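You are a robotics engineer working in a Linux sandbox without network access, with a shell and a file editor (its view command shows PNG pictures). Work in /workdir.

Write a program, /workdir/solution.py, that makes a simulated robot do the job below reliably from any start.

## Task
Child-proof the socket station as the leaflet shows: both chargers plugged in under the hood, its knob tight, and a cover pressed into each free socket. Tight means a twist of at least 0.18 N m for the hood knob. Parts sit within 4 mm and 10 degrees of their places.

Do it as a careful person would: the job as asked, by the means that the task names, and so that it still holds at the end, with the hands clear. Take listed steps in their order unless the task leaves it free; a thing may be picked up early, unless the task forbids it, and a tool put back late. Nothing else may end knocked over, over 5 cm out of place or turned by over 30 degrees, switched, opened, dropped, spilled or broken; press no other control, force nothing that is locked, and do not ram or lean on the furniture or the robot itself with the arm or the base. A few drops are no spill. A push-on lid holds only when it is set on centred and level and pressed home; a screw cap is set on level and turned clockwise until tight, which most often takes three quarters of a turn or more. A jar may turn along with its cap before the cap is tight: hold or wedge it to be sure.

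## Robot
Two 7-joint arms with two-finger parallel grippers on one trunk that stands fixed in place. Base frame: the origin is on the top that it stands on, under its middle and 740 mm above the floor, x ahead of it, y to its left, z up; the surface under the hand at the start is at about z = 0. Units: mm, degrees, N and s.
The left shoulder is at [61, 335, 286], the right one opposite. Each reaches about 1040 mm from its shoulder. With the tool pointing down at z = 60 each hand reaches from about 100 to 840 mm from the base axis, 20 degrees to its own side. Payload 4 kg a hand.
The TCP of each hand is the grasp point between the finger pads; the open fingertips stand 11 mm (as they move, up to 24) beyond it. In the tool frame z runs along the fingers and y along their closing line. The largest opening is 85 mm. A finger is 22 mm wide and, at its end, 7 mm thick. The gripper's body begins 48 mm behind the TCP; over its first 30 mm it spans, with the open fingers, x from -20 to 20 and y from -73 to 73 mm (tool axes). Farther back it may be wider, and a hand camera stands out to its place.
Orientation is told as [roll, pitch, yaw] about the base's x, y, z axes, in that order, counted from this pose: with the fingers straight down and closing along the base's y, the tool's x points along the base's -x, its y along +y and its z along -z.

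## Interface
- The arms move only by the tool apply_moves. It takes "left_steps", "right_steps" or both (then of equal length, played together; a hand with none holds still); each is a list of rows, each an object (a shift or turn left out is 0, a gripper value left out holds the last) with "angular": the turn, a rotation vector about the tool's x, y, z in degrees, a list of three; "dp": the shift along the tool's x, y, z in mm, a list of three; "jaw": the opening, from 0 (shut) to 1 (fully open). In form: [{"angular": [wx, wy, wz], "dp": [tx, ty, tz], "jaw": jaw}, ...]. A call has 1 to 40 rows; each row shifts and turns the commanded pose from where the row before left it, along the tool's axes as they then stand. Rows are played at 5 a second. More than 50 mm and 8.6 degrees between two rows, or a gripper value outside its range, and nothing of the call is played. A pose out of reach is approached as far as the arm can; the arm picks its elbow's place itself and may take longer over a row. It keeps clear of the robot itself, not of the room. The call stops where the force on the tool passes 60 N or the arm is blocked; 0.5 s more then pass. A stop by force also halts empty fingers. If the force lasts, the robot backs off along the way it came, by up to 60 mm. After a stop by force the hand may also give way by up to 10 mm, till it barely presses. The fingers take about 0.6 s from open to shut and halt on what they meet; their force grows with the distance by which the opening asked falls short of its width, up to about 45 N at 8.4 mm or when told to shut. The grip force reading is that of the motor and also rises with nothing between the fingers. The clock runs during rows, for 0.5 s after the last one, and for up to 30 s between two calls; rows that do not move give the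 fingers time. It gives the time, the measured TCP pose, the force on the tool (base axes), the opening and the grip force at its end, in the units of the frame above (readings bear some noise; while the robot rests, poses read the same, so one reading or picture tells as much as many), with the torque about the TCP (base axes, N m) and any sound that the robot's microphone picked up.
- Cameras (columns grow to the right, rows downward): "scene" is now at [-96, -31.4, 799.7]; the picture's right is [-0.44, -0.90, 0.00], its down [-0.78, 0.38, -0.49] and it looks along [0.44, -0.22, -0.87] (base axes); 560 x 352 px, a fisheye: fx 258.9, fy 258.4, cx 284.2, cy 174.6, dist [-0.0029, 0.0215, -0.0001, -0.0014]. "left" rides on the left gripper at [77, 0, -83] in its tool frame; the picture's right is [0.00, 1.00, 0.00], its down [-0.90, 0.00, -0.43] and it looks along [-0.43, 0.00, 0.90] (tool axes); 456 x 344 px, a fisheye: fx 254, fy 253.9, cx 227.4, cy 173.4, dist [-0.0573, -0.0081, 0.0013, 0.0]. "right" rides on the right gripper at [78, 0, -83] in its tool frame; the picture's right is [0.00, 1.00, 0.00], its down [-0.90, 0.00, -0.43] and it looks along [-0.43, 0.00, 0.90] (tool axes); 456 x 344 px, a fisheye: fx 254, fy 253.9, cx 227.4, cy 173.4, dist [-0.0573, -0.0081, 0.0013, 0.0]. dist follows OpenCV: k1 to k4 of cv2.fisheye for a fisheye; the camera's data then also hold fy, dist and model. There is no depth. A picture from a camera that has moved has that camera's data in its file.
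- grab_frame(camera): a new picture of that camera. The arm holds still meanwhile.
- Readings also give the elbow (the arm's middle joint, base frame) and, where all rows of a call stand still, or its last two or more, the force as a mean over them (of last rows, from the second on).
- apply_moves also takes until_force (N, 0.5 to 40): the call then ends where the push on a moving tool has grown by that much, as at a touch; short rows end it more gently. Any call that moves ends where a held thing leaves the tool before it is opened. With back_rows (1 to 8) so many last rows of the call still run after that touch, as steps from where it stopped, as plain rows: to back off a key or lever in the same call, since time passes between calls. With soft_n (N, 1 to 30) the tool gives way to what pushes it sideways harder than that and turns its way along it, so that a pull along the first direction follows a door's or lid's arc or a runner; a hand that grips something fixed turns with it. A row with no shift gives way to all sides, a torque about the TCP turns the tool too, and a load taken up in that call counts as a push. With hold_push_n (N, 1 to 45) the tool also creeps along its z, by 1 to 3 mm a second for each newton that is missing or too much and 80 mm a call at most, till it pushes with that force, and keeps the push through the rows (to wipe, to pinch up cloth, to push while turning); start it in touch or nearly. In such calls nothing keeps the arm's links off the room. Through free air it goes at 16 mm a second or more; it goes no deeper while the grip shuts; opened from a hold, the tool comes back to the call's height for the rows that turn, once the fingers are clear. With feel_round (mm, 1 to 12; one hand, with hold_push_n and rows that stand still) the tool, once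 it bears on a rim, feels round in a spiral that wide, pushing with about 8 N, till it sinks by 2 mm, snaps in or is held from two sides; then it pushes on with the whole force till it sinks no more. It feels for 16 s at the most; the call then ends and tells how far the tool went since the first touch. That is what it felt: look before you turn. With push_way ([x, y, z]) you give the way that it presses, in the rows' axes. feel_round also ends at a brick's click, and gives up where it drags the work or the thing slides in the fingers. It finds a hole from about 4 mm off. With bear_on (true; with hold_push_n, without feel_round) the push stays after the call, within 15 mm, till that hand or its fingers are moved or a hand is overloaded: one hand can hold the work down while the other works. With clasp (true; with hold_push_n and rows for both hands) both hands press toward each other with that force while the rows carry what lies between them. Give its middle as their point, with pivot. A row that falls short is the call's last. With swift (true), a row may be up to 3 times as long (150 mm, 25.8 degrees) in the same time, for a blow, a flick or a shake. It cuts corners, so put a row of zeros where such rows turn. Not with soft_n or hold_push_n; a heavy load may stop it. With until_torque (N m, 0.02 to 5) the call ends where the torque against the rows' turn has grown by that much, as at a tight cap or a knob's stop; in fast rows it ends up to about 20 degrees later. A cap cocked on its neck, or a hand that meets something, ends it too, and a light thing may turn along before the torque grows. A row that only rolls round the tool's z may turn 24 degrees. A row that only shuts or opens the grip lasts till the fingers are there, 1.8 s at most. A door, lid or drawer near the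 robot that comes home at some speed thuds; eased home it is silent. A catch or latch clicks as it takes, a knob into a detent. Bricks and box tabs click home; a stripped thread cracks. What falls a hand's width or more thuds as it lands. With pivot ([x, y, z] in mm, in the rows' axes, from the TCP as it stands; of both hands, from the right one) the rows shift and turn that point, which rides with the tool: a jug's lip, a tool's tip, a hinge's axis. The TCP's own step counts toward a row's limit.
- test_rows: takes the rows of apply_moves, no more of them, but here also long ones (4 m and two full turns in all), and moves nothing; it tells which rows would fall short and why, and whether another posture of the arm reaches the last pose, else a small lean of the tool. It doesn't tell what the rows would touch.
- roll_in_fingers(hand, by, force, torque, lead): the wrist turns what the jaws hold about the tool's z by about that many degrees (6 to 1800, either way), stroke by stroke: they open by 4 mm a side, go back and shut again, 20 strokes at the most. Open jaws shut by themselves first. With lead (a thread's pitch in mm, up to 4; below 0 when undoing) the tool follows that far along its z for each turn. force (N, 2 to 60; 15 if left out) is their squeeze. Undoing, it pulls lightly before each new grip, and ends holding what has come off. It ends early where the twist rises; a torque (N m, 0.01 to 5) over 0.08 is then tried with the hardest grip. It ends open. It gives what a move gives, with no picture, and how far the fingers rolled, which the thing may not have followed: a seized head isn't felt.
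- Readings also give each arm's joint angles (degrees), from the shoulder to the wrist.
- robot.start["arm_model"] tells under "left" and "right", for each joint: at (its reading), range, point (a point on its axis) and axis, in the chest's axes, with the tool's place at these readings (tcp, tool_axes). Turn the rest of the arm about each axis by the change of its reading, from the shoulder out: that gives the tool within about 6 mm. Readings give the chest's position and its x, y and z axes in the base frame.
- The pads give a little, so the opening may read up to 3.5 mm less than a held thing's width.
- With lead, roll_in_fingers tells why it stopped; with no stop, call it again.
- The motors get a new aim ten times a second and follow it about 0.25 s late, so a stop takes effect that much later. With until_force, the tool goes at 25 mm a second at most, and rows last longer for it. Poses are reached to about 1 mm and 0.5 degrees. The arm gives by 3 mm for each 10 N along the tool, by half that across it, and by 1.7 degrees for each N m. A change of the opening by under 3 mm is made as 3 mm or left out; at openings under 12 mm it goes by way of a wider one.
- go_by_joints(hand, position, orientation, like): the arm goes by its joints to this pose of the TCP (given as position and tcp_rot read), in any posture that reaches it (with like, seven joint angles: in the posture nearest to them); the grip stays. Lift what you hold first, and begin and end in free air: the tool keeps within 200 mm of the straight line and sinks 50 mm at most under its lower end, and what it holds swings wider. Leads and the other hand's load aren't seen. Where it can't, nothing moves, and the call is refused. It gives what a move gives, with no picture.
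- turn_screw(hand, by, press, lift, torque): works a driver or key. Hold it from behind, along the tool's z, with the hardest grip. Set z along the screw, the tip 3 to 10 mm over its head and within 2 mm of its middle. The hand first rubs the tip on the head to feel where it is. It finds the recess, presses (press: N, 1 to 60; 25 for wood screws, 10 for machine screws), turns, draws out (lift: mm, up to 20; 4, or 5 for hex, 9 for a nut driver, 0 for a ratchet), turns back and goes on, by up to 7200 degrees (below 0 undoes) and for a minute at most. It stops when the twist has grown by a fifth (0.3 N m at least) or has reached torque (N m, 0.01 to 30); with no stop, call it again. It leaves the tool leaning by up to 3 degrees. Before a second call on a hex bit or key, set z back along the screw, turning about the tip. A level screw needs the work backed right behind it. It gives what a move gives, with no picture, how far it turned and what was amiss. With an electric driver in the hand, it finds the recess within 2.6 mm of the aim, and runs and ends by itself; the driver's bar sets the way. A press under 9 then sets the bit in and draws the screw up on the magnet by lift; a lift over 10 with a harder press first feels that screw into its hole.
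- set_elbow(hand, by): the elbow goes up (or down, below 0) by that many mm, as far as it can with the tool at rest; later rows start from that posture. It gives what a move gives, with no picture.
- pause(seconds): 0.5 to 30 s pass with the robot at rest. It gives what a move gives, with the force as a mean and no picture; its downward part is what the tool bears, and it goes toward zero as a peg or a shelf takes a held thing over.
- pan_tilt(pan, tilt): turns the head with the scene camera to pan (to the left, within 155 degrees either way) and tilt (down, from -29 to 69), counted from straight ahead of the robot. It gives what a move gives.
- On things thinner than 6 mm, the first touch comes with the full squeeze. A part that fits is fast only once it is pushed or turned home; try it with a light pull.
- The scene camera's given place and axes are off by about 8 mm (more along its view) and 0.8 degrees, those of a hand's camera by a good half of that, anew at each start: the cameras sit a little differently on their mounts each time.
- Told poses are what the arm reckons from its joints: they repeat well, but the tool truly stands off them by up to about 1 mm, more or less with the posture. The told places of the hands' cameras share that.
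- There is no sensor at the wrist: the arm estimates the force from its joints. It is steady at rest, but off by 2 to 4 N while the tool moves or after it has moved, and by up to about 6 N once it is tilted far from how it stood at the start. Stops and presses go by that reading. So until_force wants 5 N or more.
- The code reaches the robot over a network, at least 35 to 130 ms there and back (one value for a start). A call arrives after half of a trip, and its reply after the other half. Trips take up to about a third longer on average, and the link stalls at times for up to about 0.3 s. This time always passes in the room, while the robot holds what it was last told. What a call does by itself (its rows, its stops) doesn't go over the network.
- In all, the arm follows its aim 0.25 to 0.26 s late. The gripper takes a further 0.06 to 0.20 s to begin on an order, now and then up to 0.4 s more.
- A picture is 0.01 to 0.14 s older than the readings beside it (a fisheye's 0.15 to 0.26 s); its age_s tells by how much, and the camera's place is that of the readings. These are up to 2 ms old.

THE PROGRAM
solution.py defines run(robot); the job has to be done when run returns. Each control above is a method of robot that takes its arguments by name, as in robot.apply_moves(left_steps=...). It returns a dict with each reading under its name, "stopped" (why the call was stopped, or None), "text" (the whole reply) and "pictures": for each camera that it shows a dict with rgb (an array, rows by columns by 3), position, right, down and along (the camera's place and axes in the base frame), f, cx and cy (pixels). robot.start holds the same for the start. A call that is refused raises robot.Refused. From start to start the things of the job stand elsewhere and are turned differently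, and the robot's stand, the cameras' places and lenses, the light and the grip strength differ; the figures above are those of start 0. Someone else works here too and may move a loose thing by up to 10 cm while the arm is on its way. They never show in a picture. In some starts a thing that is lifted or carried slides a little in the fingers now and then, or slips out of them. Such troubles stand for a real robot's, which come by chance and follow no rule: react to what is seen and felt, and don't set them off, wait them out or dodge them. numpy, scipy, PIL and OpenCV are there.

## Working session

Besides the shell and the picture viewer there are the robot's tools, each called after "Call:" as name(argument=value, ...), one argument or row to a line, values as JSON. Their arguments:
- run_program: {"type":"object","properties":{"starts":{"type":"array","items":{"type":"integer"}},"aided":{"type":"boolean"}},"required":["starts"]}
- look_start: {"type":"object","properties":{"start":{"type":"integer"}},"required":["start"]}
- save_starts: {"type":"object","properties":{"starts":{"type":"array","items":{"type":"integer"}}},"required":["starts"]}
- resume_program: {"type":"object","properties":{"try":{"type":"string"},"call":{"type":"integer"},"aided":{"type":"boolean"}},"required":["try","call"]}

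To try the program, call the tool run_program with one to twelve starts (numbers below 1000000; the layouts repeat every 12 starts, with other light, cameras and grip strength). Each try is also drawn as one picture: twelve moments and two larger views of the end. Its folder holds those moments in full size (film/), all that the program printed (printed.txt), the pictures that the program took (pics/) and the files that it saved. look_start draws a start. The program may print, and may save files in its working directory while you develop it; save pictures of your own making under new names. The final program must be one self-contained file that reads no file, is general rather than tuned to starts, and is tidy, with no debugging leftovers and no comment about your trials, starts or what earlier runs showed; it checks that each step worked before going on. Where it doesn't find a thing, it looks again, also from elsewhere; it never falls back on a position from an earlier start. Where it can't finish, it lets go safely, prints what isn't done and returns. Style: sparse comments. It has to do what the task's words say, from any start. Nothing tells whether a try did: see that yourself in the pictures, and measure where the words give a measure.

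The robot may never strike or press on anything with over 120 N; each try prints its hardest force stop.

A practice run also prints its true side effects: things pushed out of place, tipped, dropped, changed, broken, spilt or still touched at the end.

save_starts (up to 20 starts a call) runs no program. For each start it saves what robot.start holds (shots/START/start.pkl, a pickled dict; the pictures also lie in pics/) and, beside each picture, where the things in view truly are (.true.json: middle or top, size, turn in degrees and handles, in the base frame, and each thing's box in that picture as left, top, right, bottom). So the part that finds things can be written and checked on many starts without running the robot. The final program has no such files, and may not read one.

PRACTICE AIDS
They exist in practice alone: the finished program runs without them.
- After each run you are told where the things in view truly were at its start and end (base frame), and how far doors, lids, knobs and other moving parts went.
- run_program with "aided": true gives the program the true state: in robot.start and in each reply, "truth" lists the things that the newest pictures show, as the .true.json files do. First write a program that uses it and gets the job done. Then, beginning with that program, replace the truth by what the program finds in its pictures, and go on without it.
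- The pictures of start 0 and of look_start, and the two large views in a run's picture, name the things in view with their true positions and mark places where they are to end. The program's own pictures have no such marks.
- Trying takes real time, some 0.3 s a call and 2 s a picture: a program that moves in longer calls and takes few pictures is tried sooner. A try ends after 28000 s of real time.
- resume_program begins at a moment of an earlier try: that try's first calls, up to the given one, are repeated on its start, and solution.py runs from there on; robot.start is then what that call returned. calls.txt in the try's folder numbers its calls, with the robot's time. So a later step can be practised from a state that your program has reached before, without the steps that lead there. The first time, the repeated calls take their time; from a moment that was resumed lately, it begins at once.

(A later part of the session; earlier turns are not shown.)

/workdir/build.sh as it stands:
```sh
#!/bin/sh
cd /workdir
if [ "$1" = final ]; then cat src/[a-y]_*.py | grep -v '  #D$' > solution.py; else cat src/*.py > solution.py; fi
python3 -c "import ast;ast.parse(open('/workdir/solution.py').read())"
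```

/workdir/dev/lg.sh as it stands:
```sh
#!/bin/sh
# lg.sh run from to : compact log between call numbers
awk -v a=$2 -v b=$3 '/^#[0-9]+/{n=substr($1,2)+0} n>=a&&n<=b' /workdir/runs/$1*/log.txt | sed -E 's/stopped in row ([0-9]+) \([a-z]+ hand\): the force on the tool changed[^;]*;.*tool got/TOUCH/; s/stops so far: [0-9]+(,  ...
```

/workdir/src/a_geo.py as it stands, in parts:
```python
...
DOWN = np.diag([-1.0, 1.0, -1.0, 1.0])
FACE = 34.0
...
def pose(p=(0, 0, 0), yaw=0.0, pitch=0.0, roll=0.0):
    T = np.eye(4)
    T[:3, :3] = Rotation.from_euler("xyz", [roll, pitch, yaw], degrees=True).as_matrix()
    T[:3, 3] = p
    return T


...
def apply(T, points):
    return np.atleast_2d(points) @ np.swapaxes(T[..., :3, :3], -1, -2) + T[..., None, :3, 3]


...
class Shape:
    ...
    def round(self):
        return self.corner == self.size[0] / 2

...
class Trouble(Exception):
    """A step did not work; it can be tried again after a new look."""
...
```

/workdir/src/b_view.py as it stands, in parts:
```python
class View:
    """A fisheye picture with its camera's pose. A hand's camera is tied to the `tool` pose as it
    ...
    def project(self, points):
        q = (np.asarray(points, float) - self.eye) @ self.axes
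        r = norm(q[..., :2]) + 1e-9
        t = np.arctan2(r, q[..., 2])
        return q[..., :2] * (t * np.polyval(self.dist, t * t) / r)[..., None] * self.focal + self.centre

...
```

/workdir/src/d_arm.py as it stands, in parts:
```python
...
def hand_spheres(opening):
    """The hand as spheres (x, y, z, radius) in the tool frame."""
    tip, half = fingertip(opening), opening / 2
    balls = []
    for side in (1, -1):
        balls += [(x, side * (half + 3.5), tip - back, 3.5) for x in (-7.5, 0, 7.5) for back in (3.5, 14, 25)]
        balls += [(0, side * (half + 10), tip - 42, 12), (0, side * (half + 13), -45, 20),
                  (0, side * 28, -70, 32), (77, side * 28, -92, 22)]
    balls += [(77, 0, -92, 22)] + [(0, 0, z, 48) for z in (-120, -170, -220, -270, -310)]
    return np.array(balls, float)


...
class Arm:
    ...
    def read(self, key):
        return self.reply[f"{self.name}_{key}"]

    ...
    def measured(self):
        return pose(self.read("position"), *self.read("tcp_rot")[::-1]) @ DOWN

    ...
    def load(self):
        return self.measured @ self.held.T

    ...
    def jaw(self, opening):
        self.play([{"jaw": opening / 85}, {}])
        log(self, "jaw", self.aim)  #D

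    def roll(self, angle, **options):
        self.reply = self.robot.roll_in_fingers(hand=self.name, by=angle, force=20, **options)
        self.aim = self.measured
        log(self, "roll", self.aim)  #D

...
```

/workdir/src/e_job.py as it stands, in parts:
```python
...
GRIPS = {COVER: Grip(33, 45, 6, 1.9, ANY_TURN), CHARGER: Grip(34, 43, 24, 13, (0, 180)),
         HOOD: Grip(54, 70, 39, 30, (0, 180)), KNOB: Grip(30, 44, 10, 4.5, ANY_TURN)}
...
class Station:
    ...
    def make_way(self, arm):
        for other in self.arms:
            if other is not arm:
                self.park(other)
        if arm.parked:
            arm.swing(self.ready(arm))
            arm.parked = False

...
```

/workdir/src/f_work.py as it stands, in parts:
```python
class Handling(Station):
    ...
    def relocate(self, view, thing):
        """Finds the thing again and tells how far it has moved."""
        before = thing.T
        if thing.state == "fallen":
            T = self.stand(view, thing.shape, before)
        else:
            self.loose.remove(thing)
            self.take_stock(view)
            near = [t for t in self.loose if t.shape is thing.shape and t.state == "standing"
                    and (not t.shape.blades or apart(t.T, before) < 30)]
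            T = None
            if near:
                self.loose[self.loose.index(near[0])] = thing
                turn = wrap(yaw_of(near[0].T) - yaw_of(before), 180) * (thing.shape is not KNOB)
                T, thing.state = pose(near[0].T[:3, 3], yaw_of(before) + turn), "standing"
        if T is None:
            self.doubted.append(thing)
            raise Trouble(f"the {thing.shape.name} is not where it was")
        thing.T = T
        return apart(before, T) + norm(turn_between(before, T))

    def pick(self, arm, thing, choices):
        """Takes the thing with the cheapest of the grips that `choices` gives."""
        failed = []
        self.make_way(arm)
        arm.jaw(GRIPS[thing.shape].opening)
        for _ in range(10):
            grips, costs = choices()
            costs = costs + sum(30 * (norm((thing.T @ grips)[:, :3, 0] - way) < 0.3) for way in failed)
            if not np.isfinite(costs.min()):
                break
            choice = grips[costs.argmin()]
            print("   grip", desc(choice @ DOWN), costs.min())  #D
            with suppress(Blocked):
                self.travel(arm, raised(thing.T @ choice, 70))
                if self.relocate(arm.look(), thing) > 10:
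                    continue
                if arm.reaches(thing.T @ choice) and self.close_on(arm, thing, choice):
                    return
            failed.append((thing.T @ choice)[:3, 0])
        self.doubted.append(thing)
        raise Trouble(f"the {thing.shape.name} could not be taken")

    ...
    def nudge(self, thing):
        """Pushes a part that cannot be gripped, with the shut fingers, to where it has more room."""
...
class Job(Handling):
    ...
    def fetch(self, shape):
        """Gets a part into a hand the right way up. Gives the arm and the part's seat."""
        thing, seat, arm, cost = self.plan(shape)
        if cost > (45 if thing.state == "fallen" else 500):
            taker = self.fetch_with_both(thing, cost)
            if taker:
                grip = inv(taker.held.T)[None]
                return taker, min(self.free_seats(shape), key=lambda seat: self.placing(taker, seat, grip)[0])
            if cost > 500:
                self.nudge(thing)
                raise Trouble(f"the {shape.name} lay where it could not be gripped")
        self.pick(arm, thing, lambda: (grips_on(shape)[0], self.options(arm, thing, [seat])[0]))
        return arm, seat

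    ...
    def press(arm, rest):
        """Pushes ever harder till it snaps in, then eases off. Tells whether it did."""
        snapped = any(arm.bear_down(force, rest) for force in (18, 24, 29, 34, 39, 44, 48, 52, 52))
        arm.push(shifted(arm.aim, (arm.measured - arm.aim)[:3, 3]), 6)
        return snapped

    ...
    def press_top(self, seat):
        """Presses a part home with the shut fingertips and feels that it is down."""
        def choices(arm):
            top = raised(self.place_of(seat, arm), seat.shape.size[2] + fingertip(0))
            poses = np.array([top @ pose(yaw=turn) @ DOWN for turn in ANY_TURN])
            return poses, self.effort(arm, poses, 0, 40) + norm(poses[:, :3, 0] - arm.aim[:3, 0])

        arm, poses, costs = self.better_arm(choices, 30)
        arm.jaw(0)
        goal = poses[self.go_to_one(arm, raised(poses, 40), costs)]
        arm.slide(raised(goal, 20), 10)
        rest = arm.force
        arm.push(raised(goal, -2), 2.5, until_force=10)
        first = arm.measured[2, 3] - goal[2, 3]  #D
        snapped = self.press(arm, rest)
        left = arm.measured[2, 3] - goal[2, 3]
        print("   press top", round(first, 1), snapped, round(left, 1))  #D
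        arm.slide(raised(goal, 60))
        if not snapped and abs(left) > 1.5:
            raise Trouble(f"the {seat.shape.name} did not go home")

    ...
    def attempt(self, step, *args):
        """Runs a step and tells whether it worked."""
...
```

```bash
cd /workdir && python3 - <<'EOF'
import pickle, numpy as np, cv2
ims=[]
for run,n in (('028_start21',25),('028_start21',27),('028_start21',29),('028_start23',61),('028_start23',62),('028_start23',63)):
    d=pickle.load(open(f'runs/{run}/p{n:03d}.pkl','rb')); ims.append(cv2.resize(d['pic']['rgb'],(456,344))[...,::-1])
cv2.imwrite('dev/v1.png',np.vstack([np.hstack(ims[:3]),np.hstack(ims[3:])]))
EOF
dev/lg.sh 028_start23 347 375 200 | grep -v "swing\|loose" | head -24; echo; dev/lg.sh 028_start25 770 797 200 | grep -v "swing\|loose" | tail -32
```

```text
#347 look l pic 62
 study cover pic 62 [328.04 195.75 6.9 ] [322.97 195.52 12.29 44.95 -11.29 81.36] 0.92 | mine-true [-0. -0.1 0.2] yaw 71.0 tilt 46
 plan cover [322.97 195.52] [299.92 55.09] [100.06 96.03]
 holds [(inf), (inf)]
#352 665s jaw r [290. -30. 300. 0. 0. -120.] err [-0.1 0.3 0. ] [0. 0.2 -0.1] F [0. 0. 0.] w 45.5 q [-1. 96. 8.]
 grip [-1.62 6.03 27.32 0. 32. 105. ] 95.02617180616436
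#355 look r pic 63
 stand cover [323.26 195.54 12.29 44.95 -11.29 81.36] 0.86 | mine-true [0.2 -0.1 0.2] yaw 71.0 tilt 46
#357 670s push r [338. 171. 77. -22. -9. -174.] err [-0.6 -0.4 -0.6] [-0.1 -0.1 0.1] F [1. 2. -1.] w 45.5 q [-2. 91. -20.]
#358 671s push r [337. 187. 35. -22. -9. -174.] err [0.5 -10.3 28.3] [-0.2 -0.1 -0. ] F [2. -0. -0.] w 45.5 q [-3. 90. -20.] TOUCH
#359 673s push r [338. 168. 86. -22. -9. -174.] err [-0.4 -0.8 -0.3] [0.1 0. 0. ] F [2. 0. -2.] w 45.5 q [-2. 91. -21.]
#360 674s push r [338. 168. 126. -22. -9. -174.] err [-0.7 -0.6 -0.2] [0.1 0. 0. ] F [2. 2. -0.] w 45.5 q [-1. 90. -24.]
 grip [-1.62 6.03 27.32 0. -32. -75. ] 103.27789675610359
#363 look r pic 64
 stand cover [322.79 196.25 12.29 44.95 -11.29 81.36] 0.96 | mine-true [-0.2 0.6 0.2] yaw 71.0 tilt 46
#365 686s push r [338. 171. 77. 22. 9. 6.] err [0.4 0. -0.2] [0.1 -0.2 0.1] F [1. 1. -0.] w 45.5 q [-3. 91. 159.]
#366 688s push r [337. 188. 35. 22. 9. 6.] err [0.6 -11.3 28.4] [0.2 -0.2 0.1] F [2. 1. 1.] w 45.5 q [-3. 90. 159.] TOUCH
#367 690s push r [338. 168. 86. 22. 9. 6.] err [-0.7 0.5 -0.4] [-0.1 0. -0. ] F [3. 1. -1.] w 45.5 q [-3. 91. 158.]
#368 691s push r [338. 168. 126. 22. 9. 6.] err [-0.4 0.1 0.1] [-0.1 -0.1 -0. ] F [2. 1. -1.] w 45.5 q [-2. 90. 155.]
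 grip [-1.62 6.03 27.32 0. 32. 105. ] 125.35448513147479
#371 look r pic 65
 stand cover [323.36 195.55 12.29 44.95 -11.29 81.36] 0.93 | mine-true [0.3 -0.1 0.2] yaw 71.0 tilt 46
#373 703s push r [338. 171. 77. -22. -9. -174.] err [0.2 0. 0.1] [-0. -0.2 0. ] F [3. 0. -1.] w 45.5 q [-2. 91. -20.]
#374 705s push r [337. 187. 35. -22. -9. -174.] err [0.6 -10.4 28.5] [-0.1 -0.2 0. ] F [2. 0. 1.] w 45.5 q [-3. 90. -20.] TOUCH

#770 1482s push l [299. -175. 66. -0. 2. 112.] err [-0.5 0.5 8.3] [0. -0.1 -0.4] F [1. 2. 2.] w 32.5 q [-2. 83. 1.] TOUCH
#771 1484s push l [299. -174. 69. 0. 2. 113.] err [-0. -0.8 5.5] [0. 0.1 0. ] F [-1. 2. 10.] w 32.5 q [-2. 83. 1.]
#772 1485s push l [299. -173. 65. 0. 2. 113.] err [0.9 -2.7 8.5] [0.1 0.5 -0. ] F [-0. -1. 13.] w 32.5 q [-2. 83. 1.]
 probe [-1.5 -1.5 7. ] 2.7 3.5
#773 1487s push l [299. -175. 83. -0. 2. 112.] err [0.4 0.5 -0.1] [-0. -0.1 0.1] F [0. -2. 1.] w 32.5 q [-3. 82. 2.]
#774 1488s push l [300. -175. 80. -0. 2. 106.] err [0.1 0.7 0. ] [-0. -0.1 0. ] F [-0. -2. -0.] w 32.5 q [-4. 82. 7.]
#775 1490s push l [300. -175. 66. -0. 2. 106.] err [0.5 -0.7 6.4] [-0. -0.1 0. ] F [-0. -0. 1.] w 32.5 q [-4. 82. 7.] TOUCH
#776 1491s push l [300. -175. 66. 0. 2. 106.] err [0.4 -1.6 5.7] [0.1 0.1 -0. ] F [-2. 2. 11.] w 32.5 q [-4. 82. 6.]
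#777 1493s push l [300. -174. 62. 0. 2. 106.] err [0.9 -2.7 9.1] [0.2 0.4 -0. ] F [-1. 4. 14.] w 32.5 q [-4. 83. 6.]
 probe [-1.5 -1.5 1. ] 4.6 5.8
#778 1494s jaw l [300. -174. 62. 0. 2. 106.] err [0.9 -2.8 9.1] [0.2 0.4 -0. ] F [0. 0. 2.] w 44.8 q [-4. 83. 6.]
#779 1496s push l [300. -174. 122. 0. 2. 106.] err [0.2 -0.1 0.4] [0.2 0.4 -0. ] F [-0. -1. -0.] w 44.8 q [-5. 81. 6.]
#781 look l pic 119
 sits cover [-0.88 1.36 14.43 0. 0. -0. ] 0.88 | mine-true [0.5 -6. 1.9] yaw 3.0 tilt 46
#782 1499s jaw l [300. -174. 122. 0. 2. 106.] err [0.1 0.1 0. ] [0.3 0. 0. ] F [-1. 1. -3.] w 0.0 q [-5. 80. 6.]
#784 1501s push l [299. -179. 90. 0. 0. 105.] err [-0.2 0.2 -0.3] [0. 0.1 -0.2] F [-0. -1. 2.] w 0.0 q [-1. 78. 9.]
#785 1503s push l [299. -179. 68. 0. 0. 105.] err [0.5 0.1 19.7] [0.1 0.2 -0.2] F [-1. 0. 2.] w 0.0 q [-1. 79. 9.] TOUCH
#786 1504s push l [300. -179. 79. -0. 0. 105.] err [-0.2 -0.3 7.7] [0.1 -0.1 0. ] F [-1. 5. 15.] w 0.0 q [-1. 78. 9.]
#787 1505s push l [300. -178. 74. -0. 0. 105.] err [0. -1.5 12.8] [0.1 -0. 0. ] F [-2. 6. 23.] w 0.0 q [-1. 79. 9.]
#788 1506s push l [300. -177. 70. -0. 0. 105.] err [-0.1 -2.7 16.6] [0.1 0.2 -0. ] F [-2. 5. 26.] w 0.0 q [-1. 79. 9.]
#789 1508s push l [299. -175. 66. -0. 0. 105.] err [0.3 -3.7 21.2] [0.1 0.3 -0. ] F [-3. 6. 34.] w 0.0 q [-1. 79. 9.]
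#790 1509s push l [299. -174. 63. -0. 0. 105.] err [0.8 -5.1 24.3] [0.1 0.4 -0. ] F [-4. 6. 39.] w 0.0 q [-1. 79. 9.]
#791 1510s push l [298. -173. 59. -0. 0. 105.] err [1.4 -6.4 27.8] [0.2 0.6 -0. ] F [-3. 6. 43.] w 0.0 q [-1. 80. 9.]
#792 1511s push l [297. -171. 56. -0. 0. 105.] err [1.9 -7.6 31.2] [0.2 0.9 -0. ] F [-2. 5. 48.] w 0.0 q [-1. 80. 9.]
#793 1512s push l [297. -170. 53. -0. 0. 105.] err [2.1 -8.7 33.9] [0.3 1.1 -0. ] F [-2. 5. 53.] w 0.0 q [-1. 80. 9.]
#794 1514s push l [297. -169. 52. -0. 0. 105.] err [2.6 -9.7 34.7] [0.2 1.2 -0. ] F [-2. 3. 52.] w 0.0 q [-1. 80. 9.]
#795 1516s push l [299. -179. 87. -0. 0. 105.] err [-0.6 -0.6 0.4] [0. 0. 0.] F [0. -0. 2.] w 0.0 q [-1. 79. 9.]
 press top 17.7 False 17.7
#796 1517s push l [299. -179. 130. 0. 0. 105.] err [0.1 -0.9 0.7] [0. 0. 0.3] F [2. -0. -1.] w 0.0 q [-2. 76. 9.]
Setback: the cover did not go home.
#797 1518s push l [300. -180. 150. 0. 0. 105.] err [-0.2 0.2 -0.1] [0.1 -0. -0. ] F [1. 1. 0.] w 0.0 q [-2. 74. 9.]
```

View /workdir/dev/v1.png

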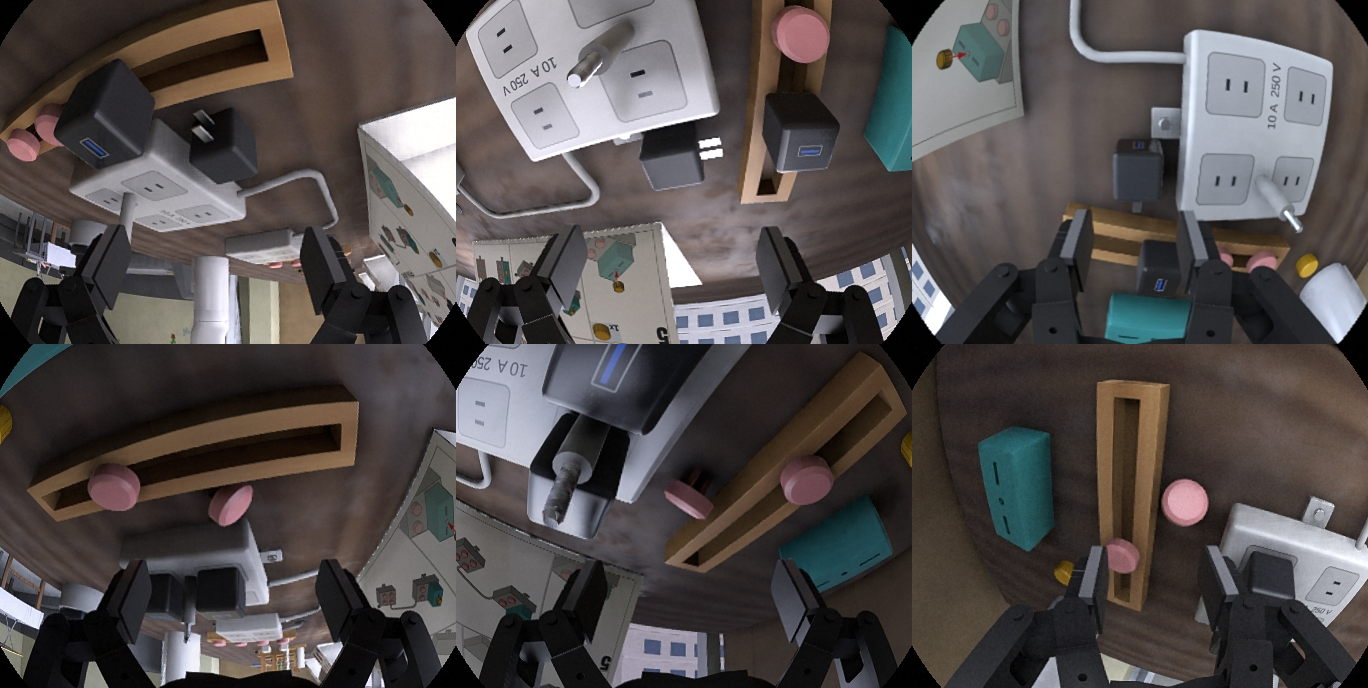

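```bash
cd /workdir && cat > dev/t21.py <<'EOF'
exec(open('/workdir/dev/lib.py').read())
import pickle,sys
ims=[]
for run,n in (('028_start21',29),('028_start21',27),('028_start21',3),('028_start21',9),('028_start21',7),('028_start23',63)):
    d=pickle.load(open(f'/workdir/runs/{run}/p{n:03d}.pkl','rb')); last=pickle.load(open(f'/workdir/runs/{run}/p029.pkl','rb'))
    cam=d['cam']; r=d['read']; tool=pose(r[cam+'_position'],*r[cam+'_tcp_rot'][::-1])@DOWN
    v=View(d['pic'],tool,last['mount'][cam]); im=cv2.resize(d['pic']['rgb'][...,::-1],None,fx=2,fy=2,interpolation=cv2.INTER_CUBIC).copy()
    for b,F in last['faces'][cam].items():
        for z in (0,-FACE):
            pts=np.vstack([np.linspace(a,b_,12) for a,b_ in zip(*(lambda c:(c,np.roll(c,-1,0)))(np.array([[60,68,z],[-60,68,z],[-60,-68,z],[60,-68,z]],float)))])
            cv2.polylines(im,[(v.project(apply(F,pts))*2+.5).round().astype(np.int32)],True,(0,0,255) if z==0 else (0,255,0),1)
    ims.append(im)
cv2.imwrite('/workdir/dev/v1.png',np.vstack([np.hstack(ims[:2]),np.hstack(ims[2:4])]))
EOF
head -12 dev/lib.py; python3 dev/t21.py; dev/lg.sh 028_start23 477 483 200 | grep -v swing;  dev/lg.sh 028_start23 646 652 200 | grep -v swing
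```

```text
import glob,json,pickle,sys
import numpy as np,cv2
np.set_printoptions(precision=2,suppress=True,linewidth=200)
exec(''.join(open(f).read() for f in sorted(glob.glob('/workdir/src/[a-y]_*.py'))))
def load(f): return pickle.load(open(f,'rb'))
def loadpic(f):
    f=f.replace('.png','').replace('.json','')
    d=json.load(open(f+'.json')); d['rgb']=cv2.imread(f+'.png')[...,::-1].copy(); return d
def tool(read,h): return pose(read[h+'_position'],*read[h+'_tcp_rot'][::-1])@DOWN
def crop(v,items,sc=4,half=55,txt=''):
    c=v.project(apply(items[0][1],items[0][0].middle))[0]
    if items[0][0].name in('hood','rail'): sc,half=sc/2.5,half*2.5
#477 926s jaw r [290. -30. 300. 0. 0. -120.] err [0.1 -0.5 -0.3] [0.1 0.1 0.2] F [1. 0. 0.] w 0.0 q [-3. 96. 7.]
 nudge [290.89 203.7 37.95 0. 0. 165. ] [351.1 187.57 37.95] 7.748821043621642
#480 936s push r [291. 204. 38. 0. 0. 165.] err [-0.1 -0.3 0.2] [-0.3 -0.1 -0. ] F [1. -0. -0.] w 0.0 q [0. 75. -81.]
#481 938s push r [351. 188. 38. 0. 0. 165.] err [-39.2 10.6 0.5] [-0.3 -0.1 -0. ] F [1. 0. 1.] w 0.0 q [0. 74. -79.] TOUCH
Setback: the cover lay where it could not be gripped.
#482 940s push r [312. 198. 88. 0. -0. 165.] err [-0.8 -0.7 -0.7] [0.2 0. -0. ] F [2. -0. 1.] w 0.0 q [0. 73. -79.]
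#646 1289s jaw r [290. -30. 300. 0. 0. -120.] err [-0.1 0.2 0.1] [-0. 0.2 -0. ] F [1. -0. -0.] w 0.0 q [-2. 96. 7.]
 nudge [292.54 205.29 38.12 0. 0. 165. ] [352.76 189.16 38.12] 9.288883612960314
#649 1299s push r [293. 205. 38. 0. 0. 165.] err [-0.1 0.1 0.2] [-0.3 -0.1 -0. ] F [2. 2. 1.] w 0.0 q [1. 75. -81.]
#650 1303s push r [353. 189. 38. 0. 0. 165.] err [-1.1 0.8 1.8] [-0.1 -0.2 -0. ] F [-1. 2. 3.] w 0.0 q [0. 71. -75.]
Setback: the cover lay where it could not be gripped.
#651 1305s push r [352. 190. 90. 0. -0. 165.] err [1.3 -0.8 -1.8] [-0.1 0.1 0. ] F [2. 1. -1.] w 0.0 q [1. 69. -75.]
```

View /workdir/dev/v1.png

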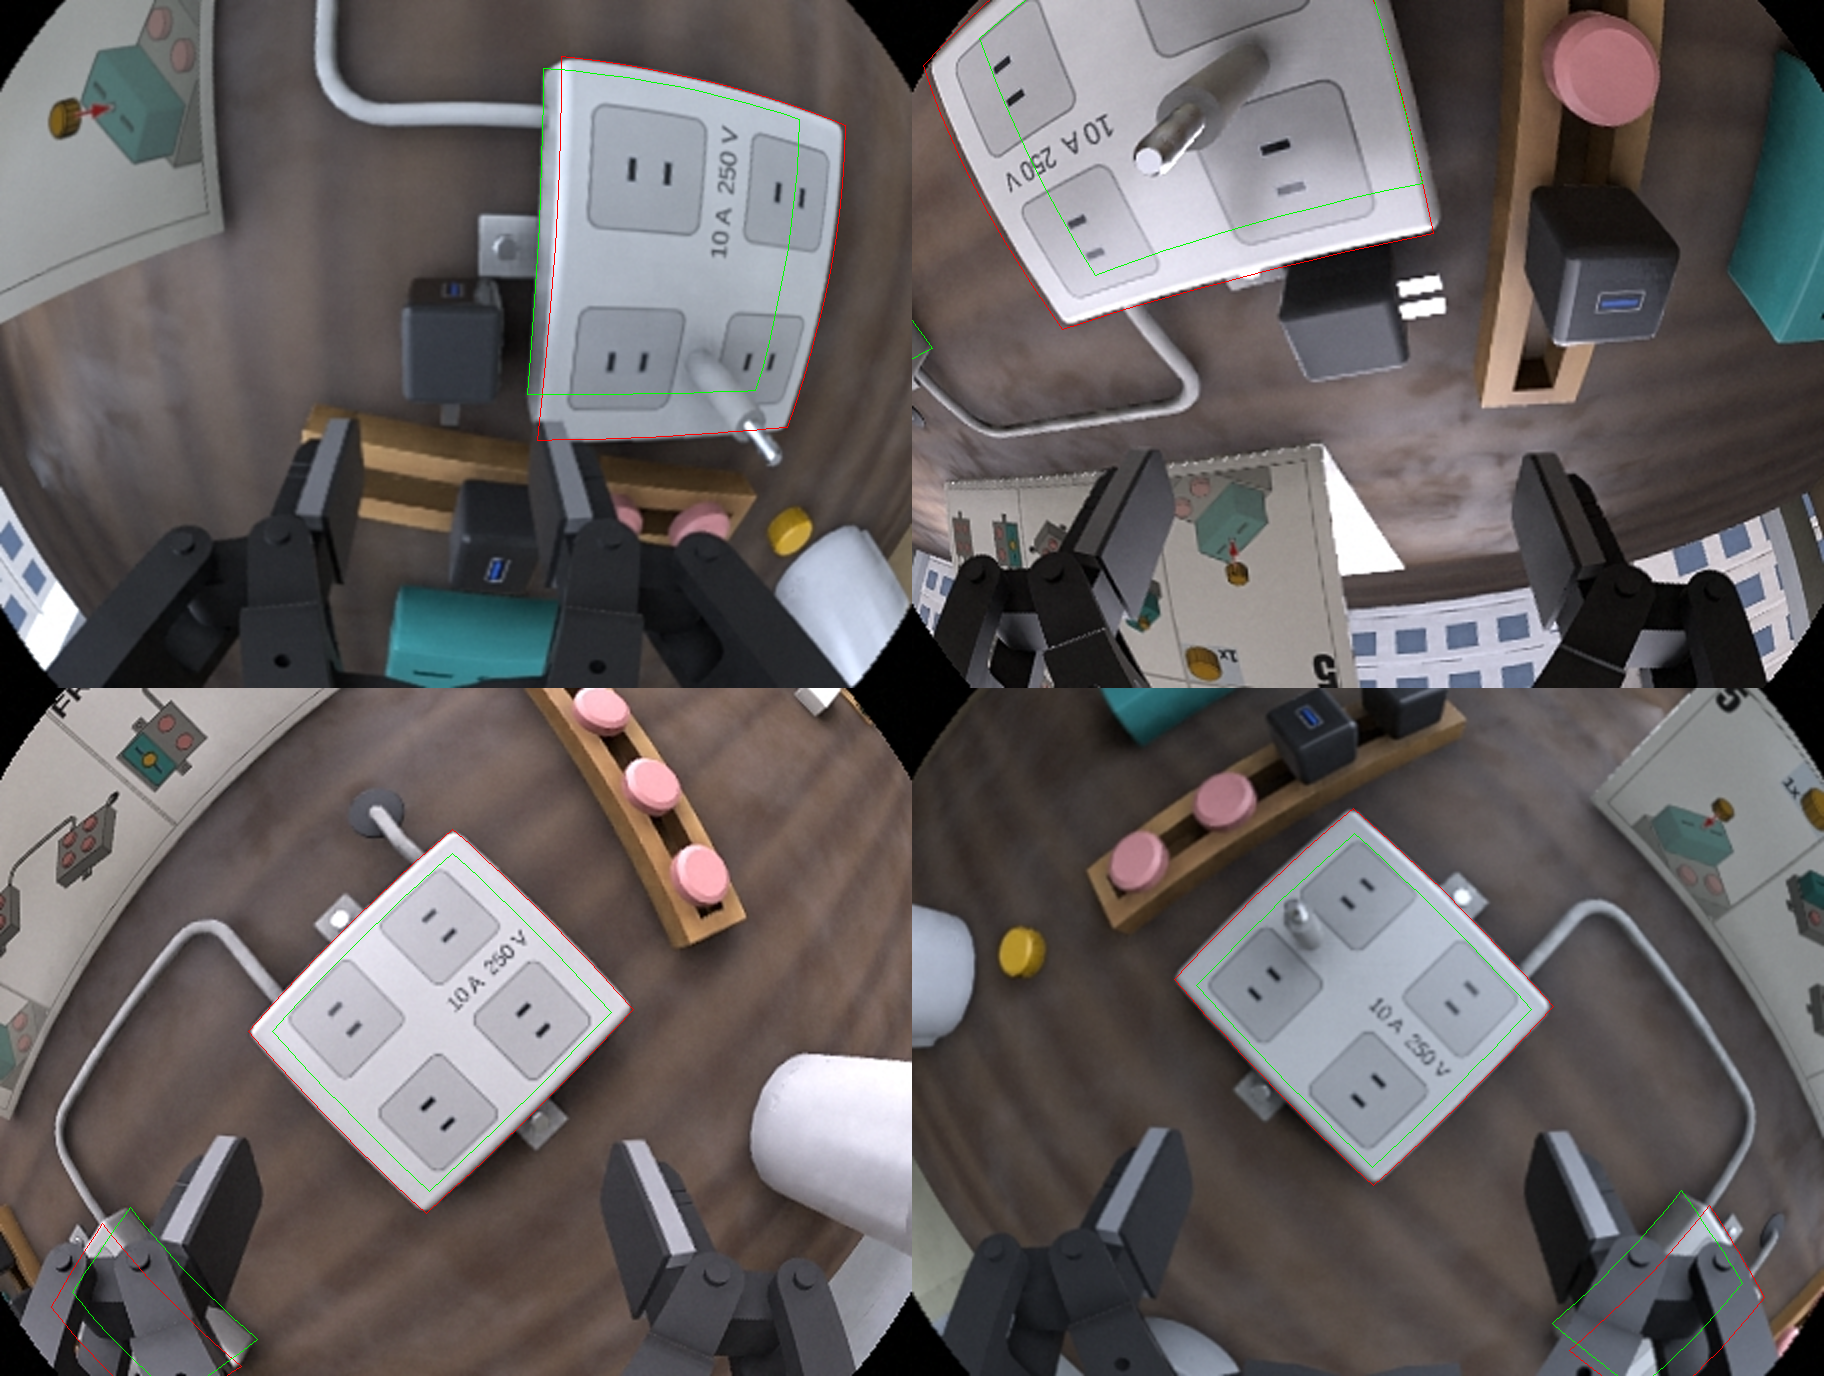

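```bash
cd /workdir && cat > dev/ed.py <<'EOF'
def sub(path, old, new):
    path = '/workdir/src/' + path
    s = open(path).read()
    assert s.count(old) == 1, (path, old, s.count(old))
    open(path, 'w').write(s.replace(old, new))
EOF
python3 - <<'EOF'
exec(open('/workdir/dev/ed.py').read())
sub('d_arm.py', """        balls += [(0, side * (half + 10), tip - 42, 12),""", """        balls += [(x, side * (half + 9), tip - back, 4.5) for x in (-4, 4) for back in (11, 23)]
        balls += [(0, side * (half + 10), tip - 42, 12),""")
sub('f_work.py', """        \"\"\"Takes the thing with the cheapest of the grips that `choices` gives.\"\"\"
        failed = []
        self.make_way(arm)
        arm.jaw(GRIPS[thing.shape].opening)
        for _ in range(10):
""", """        \"\"\"Takes the thing with the cheapest of the grips that `choices` gives. A fallen one that
        cannot be taken is pushed to a better place for the next attempt.\"\"\"
        failed = []
        self.make_way(arm)
        arm.jaw(GRIPS[thing.shape].opening)
        for _ in range(6):
""")
sub('f_work.py', """        self.doubted.append(thing)
        raise Trouble(f"the {thing.shape.name} could not be taken")
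""", """        self.doubted.append(thing)
        if thing.state == "fallen":
            self.nudge(thing)
        raise Trouble(f"the {thing.shape.name} could not be taken")
""")
sub('f_work.py', """            if cost > 500:
                self.nudge(thing)
                raise Trouble(f"the {shape.name} lay where it could not be gripped")
""", "")
sub('f_work.py', """        first = arm.measured[2, 3] - goal[2, 3]  #D
        snapped = self.press(arm, rest)
""", """        first = arm.measured[2, 3] - goal[2, 3]  #D
        in_slots = arm.measured[2, 3] - goal[2, 3] < seat.shape.blades - 2
        snapped = in_slots and self.press(arm, rest)
""")
EOF
grep -h "press top" runs/02[5-8]*/log.txt | awk '{print $3,$4,$5}' | sort -n | tr '\n' ';'; ./build.sh; sed -n '/def fetch(self/,/def fetch_with_both/p' src/f_work.py
```

```text
-0.6 False -0.9;0.3 False 0.1;5.2 True -0.3;5.3 True -0.1;5.3 True 0.7;5.4 True 0.2;5.5 True -0.1;5.5 True 0.0;5.5 True 0.7;5.6 True -0.4;5.6 True 0.8;5.9 True -0.4;6.0 True -0.1;6.0 True -0.1;6.0 True -0.2;6.0 True -0.4;6.0 True 0.5;6.1 True 0.0;6.1 True 0.0;6.1 True 0.1;6.2 True 0.1;6.2 True 0.5;6.2 True 1.2;6.3 True 0.9;6.3 True 1.0;6.4 True 0.0;6.4 True 0.3;6.4 True 0.6;6.5 True 0.1;6.5 True 0.2;6.6 True 0.1;6.6 True 0.1;6.6 True 0.2;6.7 True 0.9;6.8 True 0.2;6.8 True 0.4;7.3 True 0.7;8.7 True -0.7;9.4 True 0.1;9.7 True 0.5;10.1 True -0.6;10.5 True 0.1;10.6 True 0.3;17.7 False 17.7;    def fetch(self, shape):
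        """Gets a part into a hand the right way up. Gives the arm and the part's seat."""
        thing, seat, arm, cost = self.plan(shape)
        if cost > (45 if thing.state == "fallen" else 500):
            taker = self.fetch_with_both(thing, cost)
            if taker:
                grip = inv(taker.held.T)[None]
                return taker, min(self.free_seats(shape), key=lambda seat: self.placing(taker, seat, grip)[0])
        self.pick(arm, thing, lambda: (grips_on(shape)[0], self.options(arm, thing, [seat])[0]))
        return arm, seat

    def fetch_with_both(self, thing, limit):
```

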